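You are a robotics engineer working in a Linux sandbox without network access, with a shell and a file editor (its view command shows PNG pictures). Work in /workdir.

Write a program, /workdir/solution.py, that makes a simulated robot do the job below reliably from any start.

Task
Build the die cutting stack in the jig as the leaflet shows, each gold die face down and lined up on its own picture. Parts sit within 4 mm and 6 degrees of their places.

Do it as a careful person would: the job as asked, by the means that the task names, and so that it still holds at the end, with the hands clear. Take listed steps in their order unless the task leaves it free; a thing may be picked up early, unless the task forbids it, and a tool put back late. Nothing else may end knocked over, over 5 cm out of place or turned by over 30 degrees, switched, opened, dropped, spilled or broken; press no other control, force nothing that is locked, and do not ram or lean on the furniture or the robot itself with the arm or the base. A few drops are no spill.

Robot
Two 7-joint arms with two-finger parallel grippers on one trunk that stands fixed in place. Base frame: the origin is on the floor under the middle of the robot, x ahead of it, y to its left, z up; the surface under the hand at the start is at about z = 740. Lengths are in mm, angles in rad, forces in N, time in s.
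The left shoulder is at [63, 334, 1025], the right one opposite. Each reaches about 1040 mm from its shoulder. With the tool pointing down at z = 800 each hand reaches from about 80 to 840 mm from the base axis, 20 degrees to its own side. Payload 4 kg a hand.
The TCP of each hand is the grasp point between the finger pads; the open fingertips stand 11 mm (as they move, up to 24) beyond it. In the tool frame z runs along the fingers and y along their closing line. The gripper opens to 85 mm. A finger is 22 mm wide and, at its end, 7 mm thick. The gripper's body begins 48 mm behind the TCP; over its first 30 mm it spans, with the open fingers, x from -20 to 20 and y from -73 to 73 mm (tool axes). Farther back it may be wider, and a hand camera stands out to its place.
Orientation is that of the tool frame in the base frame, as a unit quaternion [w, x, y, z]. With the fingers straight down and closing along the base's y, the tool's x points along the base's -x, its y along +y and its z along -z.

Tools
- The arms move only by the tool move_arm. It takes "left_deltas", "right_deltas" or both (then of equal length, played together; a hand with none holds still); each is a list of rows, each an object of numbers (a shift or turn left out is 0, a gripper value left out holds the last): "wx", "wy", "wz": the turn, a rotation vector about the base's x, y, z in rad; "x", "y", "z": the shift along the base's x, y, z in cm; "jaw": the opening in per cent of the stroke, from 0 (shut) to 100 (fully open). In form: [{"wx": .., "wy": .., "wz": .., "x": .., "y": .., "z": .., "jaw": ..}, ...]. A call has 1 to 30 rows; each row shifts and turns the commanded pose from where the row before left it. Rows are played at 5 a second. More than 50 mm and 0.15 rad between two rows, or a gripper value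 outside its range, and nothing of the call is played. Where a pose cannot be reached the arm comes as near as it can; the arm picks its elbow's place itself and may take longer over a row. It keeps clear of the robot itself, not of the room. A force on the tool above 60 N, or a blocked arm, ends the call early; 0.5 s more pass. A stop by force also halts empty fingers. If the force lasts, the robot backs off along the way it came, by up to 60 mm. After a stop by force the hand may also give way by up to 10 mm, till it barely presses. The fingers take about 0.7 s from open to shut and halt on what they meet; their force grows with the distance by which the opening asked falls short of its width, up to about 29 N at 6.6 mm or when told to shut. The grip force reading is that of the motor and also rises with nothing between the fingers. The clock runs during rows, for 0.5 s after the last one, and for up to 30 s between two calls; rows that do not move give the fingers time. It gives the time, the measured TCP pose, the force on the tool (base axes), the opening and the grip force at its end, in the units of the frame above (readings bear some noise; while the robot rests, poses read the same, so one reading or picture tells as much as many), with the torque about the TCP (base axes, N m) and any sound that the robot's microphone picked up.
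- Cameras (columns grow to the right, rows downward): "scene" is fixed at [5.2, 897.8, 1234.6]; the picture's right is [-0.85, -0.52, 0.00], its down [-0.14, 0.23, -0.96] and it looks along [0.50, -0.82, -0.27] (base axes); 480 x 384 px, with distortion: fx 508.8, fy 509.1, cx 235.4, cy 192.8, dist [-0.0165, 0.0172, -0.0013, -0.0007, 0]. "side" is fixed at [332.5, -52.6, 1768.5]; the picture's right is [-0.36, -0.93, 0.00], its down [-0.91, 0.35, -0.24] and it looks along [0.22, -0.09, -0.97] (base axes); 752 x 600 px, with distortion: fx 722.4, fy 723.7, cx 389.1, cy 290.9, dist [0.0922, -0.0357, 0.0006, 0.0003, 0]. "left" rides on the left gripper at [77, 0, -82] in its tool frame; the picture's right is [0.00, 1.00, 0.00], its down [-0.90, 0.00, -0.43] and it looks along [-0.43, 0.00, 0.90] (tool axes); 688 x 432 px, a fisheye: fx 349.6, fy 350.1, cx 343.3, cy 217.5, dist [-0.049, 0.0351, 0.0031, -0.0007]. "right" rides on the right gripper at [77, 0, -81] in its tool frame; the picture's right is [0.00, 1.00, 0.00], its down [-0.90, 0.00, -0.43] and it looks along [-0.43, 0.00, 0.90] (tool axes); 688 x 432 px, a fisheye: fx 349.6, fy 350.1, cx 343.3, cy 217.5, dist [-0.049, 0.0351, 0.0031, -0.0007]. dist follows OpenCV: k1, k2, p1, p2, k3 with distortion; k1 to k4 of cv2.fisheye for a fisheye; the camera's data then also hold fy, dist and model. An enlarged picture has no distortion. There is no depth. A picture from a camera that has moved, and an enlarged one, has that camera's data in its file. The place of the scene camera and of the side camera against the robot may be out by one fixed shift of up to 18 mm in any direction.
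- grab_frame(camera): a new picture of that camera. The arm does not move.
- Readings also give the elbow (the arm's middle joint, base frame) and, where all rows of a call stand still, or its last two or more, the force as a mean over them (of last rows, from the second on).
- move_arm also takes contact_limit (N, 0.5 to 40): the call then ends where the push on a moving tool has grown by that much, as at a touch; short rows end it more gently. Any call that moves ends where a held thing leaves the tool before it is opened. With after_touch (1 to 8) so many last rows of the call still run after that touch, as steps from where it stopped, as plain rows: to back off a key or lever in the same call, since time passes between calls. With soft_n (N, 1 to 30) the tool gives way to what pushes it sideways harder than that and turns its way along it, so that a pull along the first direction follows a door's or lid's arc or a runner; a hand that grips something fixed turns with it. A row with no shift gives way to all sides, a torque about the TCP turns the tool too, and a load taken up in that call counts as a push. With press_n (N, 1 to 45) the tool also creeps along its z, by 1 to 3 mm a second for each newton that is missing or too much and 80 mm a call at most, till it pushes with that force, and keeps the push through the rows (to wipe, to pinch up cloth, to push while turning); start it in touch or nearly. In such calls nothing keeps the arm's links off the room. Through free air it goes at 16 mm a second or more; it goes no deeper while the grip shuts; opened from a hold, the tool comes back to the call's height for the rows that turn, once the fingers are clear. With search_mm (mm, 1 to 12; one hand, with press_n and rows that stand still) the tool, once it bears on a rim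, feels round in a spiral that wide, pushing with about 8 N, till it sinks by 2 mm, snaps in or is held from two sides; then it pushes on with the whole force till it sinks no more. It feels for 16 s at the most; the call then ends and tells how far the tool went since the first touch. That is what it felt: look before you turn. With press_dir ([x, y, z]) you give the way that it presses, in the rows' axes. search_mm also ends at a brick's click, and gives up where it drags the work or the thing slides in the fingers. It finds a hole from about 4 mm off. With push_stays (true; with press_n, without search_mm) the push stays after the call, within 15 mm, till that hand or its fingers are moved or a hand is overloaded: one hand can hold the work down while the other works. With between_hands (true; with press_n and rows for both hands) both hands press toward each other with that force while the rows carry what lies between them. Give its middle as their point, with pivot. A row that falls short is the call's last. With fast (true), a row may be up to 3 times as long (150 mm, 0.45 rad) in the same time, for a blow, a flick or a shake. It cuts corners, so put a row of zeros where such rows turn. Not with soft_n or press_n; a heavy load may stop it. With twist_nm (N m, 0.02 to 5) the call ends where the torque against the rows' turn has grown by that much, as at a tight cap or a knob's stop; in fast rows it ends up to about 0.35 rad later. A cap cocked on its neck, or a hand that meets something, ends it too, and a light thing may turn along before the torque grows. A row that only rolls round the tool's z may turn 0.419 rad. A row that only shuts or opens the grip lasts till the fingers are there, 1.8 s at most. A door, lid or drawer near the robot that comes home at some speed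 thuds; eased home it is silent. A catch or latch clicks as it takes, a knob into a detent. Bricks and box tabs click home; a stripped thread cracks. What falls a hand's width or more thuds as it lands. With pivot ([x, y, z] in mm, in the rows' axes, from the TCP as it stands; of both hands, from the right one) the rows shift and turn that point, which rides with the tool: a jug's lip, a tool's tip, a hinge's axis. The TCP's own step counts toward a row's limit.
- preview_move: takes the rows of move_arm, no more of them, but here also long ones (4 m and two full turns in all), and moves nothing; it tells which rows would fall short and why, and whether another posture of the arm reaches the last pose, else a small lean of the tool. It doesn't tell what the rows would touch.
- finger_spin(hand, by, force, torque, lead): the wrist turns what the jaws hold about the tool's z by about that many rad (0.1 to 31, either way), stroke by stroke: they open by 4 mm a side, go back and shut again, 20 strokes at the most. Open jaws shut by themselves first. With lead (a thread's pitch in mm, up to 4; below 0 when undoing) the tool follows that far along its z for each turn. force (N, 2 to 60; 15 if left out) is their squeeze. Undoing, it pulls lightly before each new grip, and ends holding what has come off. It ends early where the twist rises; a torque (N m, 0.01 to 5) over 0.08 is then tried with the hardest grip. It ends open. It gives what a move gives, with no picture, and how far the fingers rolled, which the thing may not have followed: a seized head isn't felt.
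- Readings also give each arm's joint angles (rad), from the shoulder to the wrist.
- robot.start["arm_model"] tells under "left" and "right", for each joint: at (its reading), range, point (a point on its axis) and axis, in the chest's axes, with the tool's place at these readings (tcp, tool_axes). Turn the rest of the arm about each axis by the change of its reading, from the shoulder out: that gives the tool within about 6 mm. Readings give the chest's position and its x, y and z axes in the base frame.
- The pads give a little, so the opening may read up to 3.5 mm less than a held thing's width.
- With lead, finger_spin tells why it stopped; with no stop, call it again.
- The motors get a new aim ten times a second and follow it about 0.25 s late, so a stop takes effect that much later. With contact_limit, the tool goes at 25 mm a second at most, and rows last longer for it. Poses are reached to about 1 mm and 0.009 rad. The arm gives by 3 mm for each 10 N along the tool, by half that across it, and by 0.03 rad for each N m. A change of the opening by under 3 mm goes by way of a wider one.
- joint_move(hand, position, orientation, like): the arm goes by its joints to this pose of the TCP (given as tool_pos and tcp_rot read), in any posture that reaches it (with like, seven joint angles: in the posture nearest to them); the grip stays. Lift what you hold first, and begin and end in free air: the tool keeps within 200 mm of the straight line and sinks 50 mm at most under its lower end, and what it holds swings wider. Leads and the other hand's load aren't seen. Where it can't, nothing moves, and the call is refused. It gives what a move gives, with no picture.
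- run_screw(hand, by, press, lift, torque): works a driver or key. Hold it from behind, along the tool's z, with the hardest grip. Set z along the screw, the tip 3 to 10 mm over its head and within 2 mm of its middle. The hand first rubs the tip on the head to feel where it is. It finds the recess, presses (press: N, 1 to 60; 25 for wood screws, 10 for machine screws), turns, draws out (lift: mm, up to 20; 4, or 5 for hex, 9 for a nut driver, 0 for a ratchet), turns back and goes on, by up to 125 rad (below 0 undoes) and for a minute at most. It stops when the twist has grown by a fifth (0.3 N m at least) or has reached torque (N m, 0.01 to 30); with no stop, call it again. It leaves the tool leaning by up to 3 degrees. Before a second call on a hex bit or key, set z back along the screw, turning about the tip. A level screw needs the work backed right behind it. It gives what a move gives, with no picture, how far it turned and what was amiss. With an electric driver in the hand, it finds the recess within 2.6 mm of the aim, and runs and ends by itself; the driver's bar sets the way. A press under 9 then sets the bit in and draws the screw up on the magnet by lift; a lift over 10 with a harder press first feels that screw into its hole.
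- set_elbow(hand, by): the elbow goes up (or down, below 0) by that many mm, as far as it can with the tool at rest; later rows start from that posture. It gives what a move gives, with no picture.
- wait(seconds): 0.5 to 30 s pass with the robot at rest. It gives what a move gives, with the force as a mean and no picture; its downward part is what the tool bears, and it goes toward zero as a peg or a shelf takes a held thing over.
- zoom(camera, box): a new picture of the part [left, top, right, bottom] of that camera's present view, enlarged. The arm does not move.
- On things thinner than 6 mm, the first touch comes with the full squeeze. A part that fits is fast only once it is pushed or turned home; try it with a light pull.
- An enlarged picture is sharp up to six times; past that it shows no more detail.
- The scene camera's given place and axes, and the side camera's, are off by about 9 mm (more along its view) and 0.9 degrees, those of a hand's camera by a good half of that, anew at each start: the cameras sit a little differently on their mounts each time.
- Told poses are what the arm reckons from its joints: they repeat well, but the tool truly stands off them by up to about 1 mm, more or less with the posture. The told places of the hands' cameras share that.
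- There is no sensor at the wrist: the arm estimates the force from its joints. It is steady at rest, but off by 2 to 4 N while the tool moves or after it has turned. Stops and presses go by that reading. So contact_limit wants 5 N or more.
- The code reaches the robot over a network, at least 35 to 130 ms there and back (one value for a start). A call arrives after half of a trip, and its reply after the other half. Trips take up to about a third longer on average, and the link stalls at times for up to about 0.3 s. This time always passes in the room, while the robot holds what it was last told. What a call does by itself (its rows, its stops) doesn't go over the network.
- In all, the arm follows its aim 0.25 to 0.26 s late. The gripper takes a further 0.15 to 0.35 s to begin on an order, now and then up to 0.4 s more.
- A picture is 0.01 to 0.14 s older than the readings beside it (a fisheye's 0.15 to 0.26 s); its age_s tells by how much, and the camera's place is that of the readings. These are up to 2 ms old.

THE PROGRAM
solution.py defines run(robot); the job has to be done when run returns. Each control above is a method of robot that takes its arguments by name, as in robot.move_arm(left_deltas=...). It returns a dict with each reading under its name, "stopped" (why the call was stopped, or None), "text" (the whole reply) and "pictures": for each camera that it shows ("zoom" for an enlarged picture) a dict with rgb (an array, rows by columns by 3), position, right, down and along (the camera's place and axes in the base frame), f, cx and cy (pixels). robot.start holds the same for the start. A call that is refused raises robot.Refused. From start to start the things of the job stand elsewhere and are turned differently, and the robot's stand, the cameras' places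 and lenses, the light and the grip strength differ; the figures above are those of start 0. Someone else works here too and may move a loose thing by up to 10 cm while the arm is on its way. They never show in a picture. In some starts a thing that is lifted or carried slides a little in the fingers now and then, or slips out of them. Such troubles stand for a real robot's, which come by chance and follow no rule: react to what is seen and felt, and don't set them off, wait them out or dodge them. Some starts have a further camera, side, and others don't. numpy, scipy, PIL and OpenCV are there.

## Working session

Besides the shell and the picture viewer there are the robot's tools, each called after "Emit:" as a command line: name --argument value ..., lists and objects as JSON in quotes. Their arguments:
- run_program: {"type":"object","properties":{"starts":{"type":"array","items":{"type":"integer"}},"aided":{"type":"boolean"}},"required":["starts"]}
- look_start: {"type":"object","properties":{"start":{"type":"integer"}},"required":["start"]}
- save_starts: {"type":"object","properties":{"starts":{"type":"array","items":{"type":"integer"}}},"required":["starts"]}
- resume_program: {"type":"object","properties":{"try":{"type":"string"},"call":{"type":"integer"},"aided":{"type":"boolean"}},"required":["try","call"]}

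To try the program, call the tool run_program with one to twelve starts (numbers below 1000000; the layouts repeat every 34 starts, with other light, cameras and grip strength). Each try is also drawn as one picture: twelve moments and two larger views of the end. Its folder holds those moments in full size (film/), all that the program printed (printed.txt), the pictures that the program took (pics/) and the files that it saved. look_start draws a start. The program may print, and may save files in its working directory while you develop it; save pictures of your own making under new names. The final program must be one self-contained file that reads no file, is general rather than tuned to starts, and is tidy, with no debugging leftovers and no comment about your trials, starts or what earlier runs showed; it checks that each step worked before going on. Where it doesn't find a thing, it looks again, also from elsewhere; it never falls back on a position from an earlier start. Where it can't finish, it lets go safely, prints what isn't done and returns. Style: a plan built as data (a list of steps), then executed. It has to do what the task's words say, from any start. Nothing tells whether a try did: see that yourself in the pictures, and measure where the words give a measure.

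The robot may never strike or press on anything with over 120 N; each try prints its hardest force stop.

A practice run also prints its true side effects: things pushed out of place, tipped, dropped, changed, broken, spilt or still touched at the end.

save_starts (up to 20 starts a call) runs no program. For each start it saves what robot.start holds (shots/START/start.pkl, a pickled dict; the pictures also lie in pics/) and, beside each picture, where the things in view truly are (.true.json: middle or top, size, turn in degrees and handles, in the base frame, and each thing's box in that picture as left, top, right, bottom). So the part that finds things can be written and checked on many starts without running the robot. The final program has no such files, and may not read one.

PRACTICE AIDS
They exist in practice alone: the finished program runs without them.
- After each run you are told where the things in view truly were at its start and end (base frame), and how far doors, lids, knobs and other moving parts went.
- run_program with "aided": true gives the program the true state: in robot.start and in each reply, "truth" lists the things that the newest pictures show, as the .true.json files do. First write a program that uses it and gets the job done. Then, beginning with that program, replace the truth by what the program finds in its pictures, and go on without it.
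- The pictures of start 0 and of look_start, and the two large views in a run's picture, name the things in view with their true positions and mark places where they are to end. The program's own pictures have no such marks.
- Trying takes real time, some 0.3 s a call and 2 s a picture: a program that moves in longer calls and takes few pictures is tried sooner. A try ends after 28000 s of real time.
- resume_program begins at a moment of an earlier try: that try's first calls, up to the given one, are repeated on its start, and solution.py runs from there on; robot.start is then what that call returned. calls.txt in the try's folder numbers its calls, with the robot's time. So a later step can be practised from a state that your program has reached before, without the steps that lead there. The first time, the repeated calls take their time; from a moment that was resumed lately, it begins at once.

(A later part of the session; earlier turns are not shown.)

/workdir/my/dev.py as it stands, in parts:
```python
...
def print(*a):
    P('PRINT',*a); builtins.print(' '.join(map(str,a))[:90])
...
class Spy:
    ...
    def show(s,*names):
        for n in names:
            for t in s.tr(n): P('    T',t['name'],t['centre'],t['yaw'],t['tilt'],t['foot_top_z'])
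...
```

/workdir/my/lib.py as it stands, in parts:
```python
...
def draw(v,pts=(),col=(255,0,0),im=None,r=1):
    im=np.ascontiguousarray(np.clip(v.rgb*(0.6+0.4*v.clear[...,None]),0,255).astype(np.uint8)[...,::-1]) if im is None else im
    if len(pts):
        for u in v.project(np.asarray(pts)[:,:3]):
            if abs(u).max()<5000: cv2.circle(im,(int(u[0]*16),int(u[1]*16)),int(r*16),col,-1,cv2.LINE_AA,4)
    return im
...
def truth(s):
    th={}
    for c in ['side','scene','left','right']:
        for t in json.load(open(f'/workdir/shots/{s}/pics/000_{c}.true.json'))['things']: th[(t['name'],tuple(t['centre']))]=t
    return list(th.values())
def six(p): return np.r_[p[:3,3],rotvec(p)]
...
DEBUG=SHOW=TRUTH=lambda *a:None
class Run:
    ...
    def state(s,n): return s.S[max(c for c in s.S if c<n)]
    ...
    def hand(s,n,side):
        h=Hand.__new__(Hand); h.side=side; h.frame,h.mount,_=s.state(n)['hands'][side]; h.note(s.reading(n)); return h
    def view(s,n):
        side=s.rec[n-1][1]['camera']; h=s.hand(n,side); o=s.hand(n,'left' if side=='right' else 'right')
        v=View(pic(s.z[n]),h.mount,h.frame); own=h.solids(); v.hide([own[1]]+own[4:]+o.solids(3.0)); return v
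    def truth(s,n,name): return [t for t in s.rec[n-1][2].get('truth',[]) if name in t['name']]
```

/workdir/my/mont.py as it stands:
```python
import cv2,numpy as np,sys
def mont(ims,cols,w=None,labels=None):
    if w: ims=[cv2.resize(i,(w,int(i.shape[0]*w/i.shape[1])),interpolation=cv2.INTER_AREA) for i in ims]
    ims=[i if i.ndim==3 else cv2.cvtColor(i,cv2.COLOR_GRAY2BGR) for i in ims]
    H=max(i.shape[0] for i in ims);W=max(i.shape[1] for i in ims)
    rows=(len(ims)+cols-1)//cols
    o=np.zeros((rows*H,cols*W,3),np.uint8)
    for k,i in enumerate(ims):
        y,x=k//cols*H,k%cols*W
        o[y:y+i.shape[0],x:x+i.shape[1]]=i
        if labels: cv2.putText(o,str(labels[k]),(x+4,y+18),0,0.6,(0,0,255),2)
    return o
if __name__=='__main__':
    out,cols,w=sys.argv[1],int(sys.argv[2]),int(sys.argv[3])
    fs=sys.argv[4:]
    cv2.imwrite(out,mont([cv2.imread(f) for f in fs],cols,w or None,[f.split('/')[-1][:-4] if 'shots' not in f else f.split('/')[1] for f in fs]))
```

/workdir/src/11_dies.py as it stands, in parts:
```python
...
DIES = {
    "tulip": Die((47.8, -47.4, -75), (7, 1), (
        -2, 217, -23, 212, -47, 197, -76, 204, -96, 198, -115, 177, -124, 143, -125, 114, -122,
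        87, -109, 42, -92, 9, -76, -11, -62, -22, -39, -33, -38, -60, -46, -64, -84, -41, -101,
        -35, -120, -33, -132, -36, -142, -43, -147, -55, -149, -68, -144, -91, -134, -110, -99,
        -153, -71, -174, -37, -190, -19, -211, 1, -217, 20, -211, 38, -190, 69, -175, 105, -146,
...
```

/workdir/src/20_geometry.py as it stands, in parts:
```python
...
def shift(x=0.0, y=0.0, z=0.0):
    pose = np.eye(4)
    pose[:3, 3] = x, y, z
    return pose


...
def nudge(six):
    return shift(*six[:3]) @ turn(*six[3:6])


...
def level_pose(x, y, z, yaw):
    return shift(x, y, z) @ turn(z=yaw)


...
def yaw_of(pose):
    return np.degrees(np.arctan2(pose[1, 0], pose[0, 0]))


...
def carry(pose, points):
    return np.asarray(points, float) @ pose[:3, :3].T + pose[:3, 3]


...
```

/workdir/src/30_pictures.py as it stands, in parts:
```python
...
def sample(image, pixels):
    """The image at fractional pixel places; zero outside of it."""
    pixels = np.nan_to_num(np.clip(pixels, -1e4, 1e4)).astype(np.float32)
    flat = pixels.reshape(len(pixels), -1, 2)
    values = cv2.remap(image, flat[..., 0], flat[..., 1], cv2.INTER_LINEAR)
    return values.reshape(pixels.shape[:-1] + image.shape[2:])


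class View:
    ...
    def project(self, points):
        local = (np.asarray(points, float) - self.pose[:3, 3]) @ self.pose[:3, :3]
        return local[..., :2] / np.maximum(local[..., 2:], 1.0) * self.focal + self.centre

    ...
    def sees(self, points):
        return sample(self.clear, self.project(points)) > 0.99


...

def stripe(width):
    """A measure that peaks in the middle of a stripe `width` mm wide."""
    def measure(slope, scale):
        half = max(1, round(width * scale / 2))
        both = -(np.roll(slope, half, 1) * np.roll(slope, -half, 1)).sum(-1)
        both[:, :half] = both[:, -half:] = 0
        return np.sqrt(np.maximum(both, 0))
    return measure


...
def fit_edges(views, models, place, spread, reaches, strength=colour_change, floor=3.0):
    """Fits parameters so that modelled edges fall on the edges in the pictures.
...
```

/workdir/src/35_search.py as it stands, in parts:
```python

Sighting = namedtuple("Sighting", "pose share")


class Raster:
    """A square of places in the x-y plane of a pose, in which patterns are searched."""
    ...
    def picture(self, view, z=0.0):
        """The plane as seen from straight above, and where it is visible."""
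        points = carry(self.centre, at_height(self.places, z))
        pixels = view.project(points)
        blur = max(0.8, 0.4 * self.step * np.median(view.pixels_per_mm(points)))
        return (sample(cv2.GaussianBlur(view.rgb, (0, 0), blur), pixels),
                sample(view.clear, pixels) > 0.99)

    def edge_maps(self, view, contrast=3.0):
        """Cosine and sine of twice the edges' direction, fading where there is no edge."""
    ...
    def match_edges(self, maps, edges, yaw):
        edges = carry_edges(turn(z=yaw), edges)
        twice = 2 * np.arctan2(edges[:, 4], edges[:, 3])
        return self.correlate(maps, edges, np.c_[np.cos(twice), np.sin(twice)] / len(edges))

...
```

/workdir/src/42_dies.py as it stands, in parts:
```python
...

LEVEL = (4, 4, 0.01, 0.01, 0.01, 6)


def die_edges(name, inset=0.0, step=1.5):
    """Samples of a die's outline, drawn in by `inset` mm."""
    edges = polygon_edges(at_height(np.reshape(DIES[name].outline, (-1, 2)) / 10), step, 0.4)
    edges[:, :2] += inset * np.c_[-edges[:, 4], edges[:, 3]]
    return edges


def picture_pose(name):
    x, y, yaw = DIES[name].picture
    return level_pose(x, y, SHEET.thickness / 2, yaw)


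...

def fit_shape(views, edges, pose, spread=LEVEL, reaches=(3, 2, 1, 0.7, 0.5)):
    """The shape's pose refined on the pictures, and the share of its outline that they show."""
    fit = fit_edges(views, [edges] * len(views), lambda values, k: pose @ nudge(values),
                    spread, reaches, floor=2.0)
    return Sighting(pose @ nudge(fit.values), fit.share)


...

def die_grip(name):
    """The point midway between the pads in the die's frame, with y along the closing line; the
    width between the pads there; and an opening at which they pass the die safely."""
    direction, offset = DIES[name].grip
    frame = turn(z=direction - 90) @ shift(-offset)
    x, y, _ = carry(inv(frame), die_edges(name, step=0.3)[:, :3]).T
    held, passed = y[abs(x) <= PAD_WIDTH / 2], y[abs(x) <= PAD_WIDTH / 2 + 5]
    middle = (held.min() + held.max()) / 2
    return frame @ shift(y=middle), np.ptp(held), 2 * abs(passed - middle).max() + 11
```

```bash
cd /workdir && cat > my/slides.py <<'E'
from lib import *
for f in sorted(sum([glob.glob(f'/workdir/runs/{a}_*/log.txt') for a in sys.argv[1:]],[])):
    for l in open(f):
        m=re.search(r'(die held|held \w+) \[(.*)\]',l)
        if m:
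            v=np.array(m[2].split(),float)
            if (m[1]=='die held' and (abs(v[:2]).max()>2.8 or abs(v[2])>1.5 or abs(v[3:5]).max()>3.2 or abs(v[5])>6)) or (m[1]!='die held' and (abs(v[:3]).max()>3.2 or abs(v[3:]).max()>1.2)): print(f.split('/')[3],l.strip())
E
python3 my/slides.py 028 021
```

```text
021_start6 238 die held [ 2.28  1.63  0.64 -0.1   2.1  13.9 ] 0.96 23.3 -1.48
028_start0 47 held left [-1.1   3.36 -1.18  0.8  -0.06 -0.12] 0.98 3.2
028_start1 47 held left [-3.65 -0.18 -0.59 -0.2  -0.06 -1.05] 1.0 3.2
028_start1 263 held right [ 0.4   1.32 -0.22  1.32  0.09  0.01] 0.98 0.8
028_start1 287 held left [-4.24  1.11 -1.01 -0.29 -0.06 -0.26] 1.0 3.2
028_start10 262 held right [-0.81  6.5  -0.39 -0.39 -0.13  0.26] 0.99 0.8
028_start13 47 held left [-2.27  4.87 -0.26 -0.23 -0.14  0.08] 1.0 3.2
028_start13 222 die held [-0.25  0.62  0.28 -1.15  1.19 -6.8 ] 1.0 22.4 -1.03
028_start13 272 held left [-1.96  3.51  0.22  0.27 -0.07 -0.05] 1.0 3.2
028_start2 205 die held [-3.9  -0.28 -0.05 -0.38 -0.25  9.77] 0.35 26.1 0.69
028_start3 145 die held [-0.51  0.43  0.44 -0.41 -0.51 -6.8 ] 1.0 31.6 0.2
028_start3 171 die held [-2.66  0.45  0.77 -3.22  3.74 -0.76] 0.95 28.9 -1.54
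028_start4 47 held left [-3.64 -4.03 -0.37  0.52  0.45 -0.93] 0.98 3.2
028_start4 82 held left [ 0.22 -6.35  0.75 -0.13 -0.68 -0.34] 0.99 0.3
028_start4 215 die held [ 0.02  1.39  0.57 -1.37  0.06 -8.03] 0.99 28.1 -0.23
028_start4 262 held left [-0.3  -4.24  0.25  0.31 -0.08 -0.05] 1.0 0.8
028_start4 293 held left [-4.08 -7.35 -0.    0.7   0.28 -2.54] 1.0 3.2
028_start7 244 die held [-2.07  1.05  0.16 -1.38  0.04 -8.29] 1.0 22.0 -1.04
```

```bash
cd /workdir && cat > my/t.py <<'E'
from lib import *
for s in (0,1,2,3,4,7,13,16):
    r=Run(f'028_start{s}'); L=open(r.d+'/log.txt').read(); o=[]
    for name in ('wild rose','gift tag'):
        m=re.search(r'(\d+) at release.*\n +(\d+) die set '+name,L)
        if not m: continue
        a,b=int(m[1]),int(m[2]); h=r.hand(a,'right')
        o+=[name[-4:],'lean',round(np.degrees(np.arccos(-h.pose[2,2]))),'gap',h.gap]+[(t['centre'][:2],t['yaw'],t['tilt']) for n in (a-1,b) for t in r.truth(n,name)]+['turn',round(yaw_of(h.pose)-yaw_of(r.hand(a-1,'right').pose),1)]
    print(s,*o)
E
python3 my/t.py | sed 's/\.0\b//g'; python3 my/grips.py | grep -A4 "wild rose"
```

```text
0 rose lean 0 gap 32 ([683, -61], -90, 0) ([682, -61], -94, 0) turn 0.6  tag lean 0 gap 25.9 ([588, -156], -66, 1) ([589, -156], -63, 0) turn 1.5
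1 rose lean 12 gap 32 ([778, -62], -89, 12) ([778, -61], -92, 0) turn 0  tag lean 0 gap 25.6 ([688, -156], -66, 1) ([688, -155], -63, 0) turn 1.6
2 rose lean 0 gap 31.9 ([682, -110], -91, 2) ([681, -110], -93, 0) turn 0.4
3 rose lean 4 gap 31.6 ([729, -62], -96, 4) ([729, -63], -89, 0) turn 6  tag lean 0 gap 25.7 ([639, -156], -65, 2) ([636, -157], -65, 0) turn 1.1
4 rose lean 7 gap 32.1 ([780, -162], -91, 7) ([778, -162], -93, 0) turn 0.6  tag lean 0 gap 25.9 ([686, -258], -67, 0) ([686, -256], -63, 0) turn 2.4
7 rose lean 1 gap 32.1 ([731, -112], -90, 1) ([729, -113], -94, 0) turn 0.5  tag lean 0 gap 26 ([637, -208], -66, 0) ([636, -207], -63, 0) turn 1.9
13 rose lean 1 gap 32.1 ([730, -111], -90, 3) ([729, -111], -93, 0) turn -0  tag lean 0 gap 26 ([636, -206], -66, 0) ([637, -206], -63, 0) turn 1.8
16 rose lean 8 gap 32 ([729, -12], -90, 9) ([729, -13], -93, 0) turn 0  tag lean 0 gap 25.5 ([637, -106], -65, 6) ([638, -105], -71, 0) turn -4
wild rose [-0.13  1.16] [-0.13  1.11]
    [  5.37  25.     3.     7.42  -1.24   0.     6.28 -16.63  15.37]
    [  5.25  53.     2.     7.14  -1.37   0.     6.88 -13.91  18.07]
    [  4.77 129.    -1.     7.19  -3.58   0.     6.32 -24.69  19.27]
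    [  2.4    1.     2.     7.75  -1.9    2.39   6.79 -17.35  14.73]
```

```bash
cd /workdir && cat > my/t.py <<'E'
from lib import *
for t in truth(6):
    if 'rack' in t['name'] or 'board' in t['name']: print({k:v for k,v in t.items() if k!='box'})
r=Run('028_start0'); ns=[n for n in r.z if 103<n<113][:2]; r2=Run('028_start8'); print(ns)
r3=Run('028_start4'); n3=[n for n in r3.z if n>188][0]
v=r3.view(n3); R=Raster(shift(-100,-150,-50),330,1.4); im=R.picture(v)[0]
cv2.imwrite('my/a.png',mont([draw(r.view(n)) for n in ns]+[np.uint8(im[...,::-1]).transpose(1,0,2)[::-1,::-1].copy()],3,470))
E
python3 my/t.py
```

```text
{'name': 'plate rack', 'centre': [639.0, 254.0, 759.0], 'size': [190.0, 160.0, 38.0], 'yaw': -63.0, 'tilt': 0, 'foot_top_z': [740.0, 778.0]}
{'name': 'die board', 'centre': [630.0, -371.0, 758.0], 'size': [210.0, 225.0, 36.0], 'yaw': -99.0, 'tilt': 0, 'foot_top_z': [740.0, 776.0]}
[106, 108]
```

View /workdir/my/a.png

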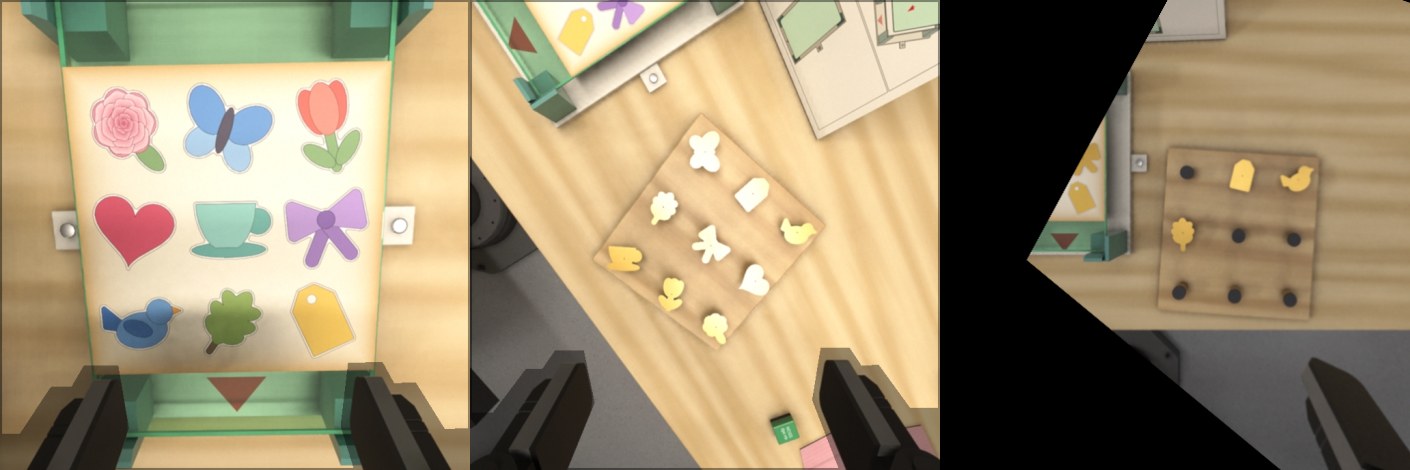

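```bash
cd /workdir
python3 - <<'E'
s=open('src/30_pictures.py').read()
s=s.replace('''def stripe(width):''','''def fading(red, green, blue):
    """A measure for outlines seen from above, out across which this mix of colours fades."""
    return lambda slope, scale: -slope @ np.array([red, green, blue])


def stripe(width):''')
open('src/30_pictures.py','w').write(s)
s=open('src/42_dies.py').read()
a=s.index("def fit_shape("); b=s.index("def die_grip(")
s=s[:a]+'''def is_plain(view, name, pose):
    """A die has one colour right up to its outline, whereas its picture has a white border."""
    rim, inside, outside = (carry(pose, die_edges(name, inset)[:, :3]) for inset in (0.55, 2, -1.5))
    seen = view.sees(outside)
    rim, inside, outside = (sample(view.rgb, view.project(p))[seen] for p in (rim, inside, outside))
    return (norm(rim - inside, axis=1) < norm(rim - outside, axis=1)).sum() > 0.55 * seen.sum()


def spot_die(view, name, near, radius, turned=180, **options):
    """The die's pose in the plane of `near`, or None if it is not seen there."""
    for seen in find_shapes(view, die_edges(name), near, radius, turned, **options):
        DEBUG('spot', name, six(inv(near) @ seen.pose)[[0, 1, 5]], seen.share, is_plain(view, name, seen.pose))
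        if seen.share > 0.7 and is_plain(view, name, seen.pose):
            return seen.pose
    return None


'''+s[b:]
s=s.replace('''LEVEL = (4, 4, 0.01, 0.01, 0.01, 6)
''','''GOLD_ON_PAPER = fading(0.5, 0.5, -1)
''')
open('src/42_dies.py','w').write(s)
s=open('src/35_search.py').read()
s=s.replace('''Sighting = namedtuple("Sighting", "pose share")
''','''Sighting = namedtuple("Sighting", "pose share")
IN_PLANE = (4, 4, 0.01, 0.01, 0.01, 6)
''')
s+='''

def fit_shape(views, edges, pose, spread=IN_PLANE, reaches=(3, 2, 1, 0.7, 0.5),
              strength=colour_change):
    """The shape's pose refined on the pictures, and the share of its outline that they show."""
    fit = fit_edges(views, [edges] * len(views), lambda values, k: pose @ nudge(values),
                    spread, reaches, strength, floor=2.0)
    return Sighting(pose @ nudge(fit.values), fit.share)


def find_shapes(view, edges, near, radius, turned, **options):
    """Sightings of a shape in the plane of the pose `near`, up to `radius` mm and `turned`
    degrees away from that pose, the clearest first."""
    size = norm(edges[:, :2], axis=1).max()
    raster = Raster(near, radius + size, max(1.0, (radius + size) / 130))
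    maps = raster.edge_maps(view)
    nearby = norm(raster.places, axis=-1) <= radius
    yaws = np.linspace(-turned, turned, 2 * int(np.radians(turned) * size / 2.2) + 3)
    peaks = raster.peaks(lambda yaw: raster.match_edges(maps, edges, yaw) * nearby, yaws,
                         count=3 + int(radius / 25), spacing=np.clip(radius / 8, 2, 20))
    return sorted((fit_shape([view], edges, peak.pose, **options) for peak in peaks),
                  key=lambda sighting: -sighting.share)
'''
open('src/35_search.py','w').write(s)
E
cat > my/t.py <<'E'
from lib import *
import warnings
def plain(view,name,pose):
    rim, inside, outside = (carry(pose, die_edges(name, inset)[:, :3]) for inset in (0.55, 2, -1.5))
    seen = view.sees(outside)
    rim, inside, outside = (sample(view.rgb, view.project(p))[seen] for p in (rim, inside, outside))
    return (norm(rim - inside, axis=1) < norm(rim - outside, axis=1)).mean()
for s in ('021_start6','028_start0','028_start2','028_start4','028_start16','028_start10'):
    r=Run(s); L=open(r.d+'/log.txt').read(); A=[];B=[];C=[];D=[];E=[]
    nb=int(re.search(r'(\d+) find tulip',L)[1]); vb=r.view(nb); vs=r.view(nb-2)
    for name in DIES:
        m=re.search(r'(\d+) die set '+name,L)
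        if not m: continue
        n=int(m[1]); sheet=r.state(n)['job']['sheet']; g=sheet@picture_pose(name)@shift(z=.8); v=r.view(n); e=die_edges(name)
        a=find_shapes(v,e,g,15,30,strength=GOLD_ON_PAPER)[0]; A.append([a.share,plain(v,name,a.pose)])
        a=find_shapes(vs,e,g,15,30,strength=GOLD_ON_PAPER)[0]; B.append([a.share,plain(vs,name,a.pose)])
        x,y,yaw=map(float,re.findall(r'find '+name+r' \[(.*)\]',L)[-1].split()); p=level_pose(x,y,-13.2,yaw)
        a=fit_shape([vb],e,p); C.append([a.share,plain(vb,name,a.pose)])
        zs=[k for k in r.z if k<n]
        for k,X in ((zs[-3],D),(zs[-2],E)):
            v=r.view(k); a=fit_shape([v],e,p); X.append([a.share,plain(v,name,a.pose)])
    print(s,'set',np.min(A,0),'print',np.max(B,0),'board',np.min(C,0),'hover',np.min(D,0),'depth',np.min(E,0))
E
python3 my/t.py
```

```text
021_start6 set [0.67 0.99] print [0.44 0.51] board [0.97 1.  ] hover [0.92 1.  ] depth [0.74 0.94]
028_start0 set [1. 1.] print [0.45 0.62] board [0.77 1.  ] hover [0.98 0.98] depth [0.98 0.98]
028_start2 set [1. 1.] print [0.66 0.5 ] board [0.44 0.99] hover [0.98 1.  ] depth [0.89 0.98]
028_start4 set [1. 1.] print [0.44 0.48] board [0.7 1. ] hover [0.97 0.98] depth [0.96 0.97]
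028_start16 set [0.76 1.  ] print [0.43 0.61] board [0.96 1.  ] hover [0.93 1.  ] depth [0.8  0.97]
028_start10 set [1. 1.] print [0.54 0.47] board [0.75 1.  ] hover [0.97 0.99] depth [0.92 0.98]
```

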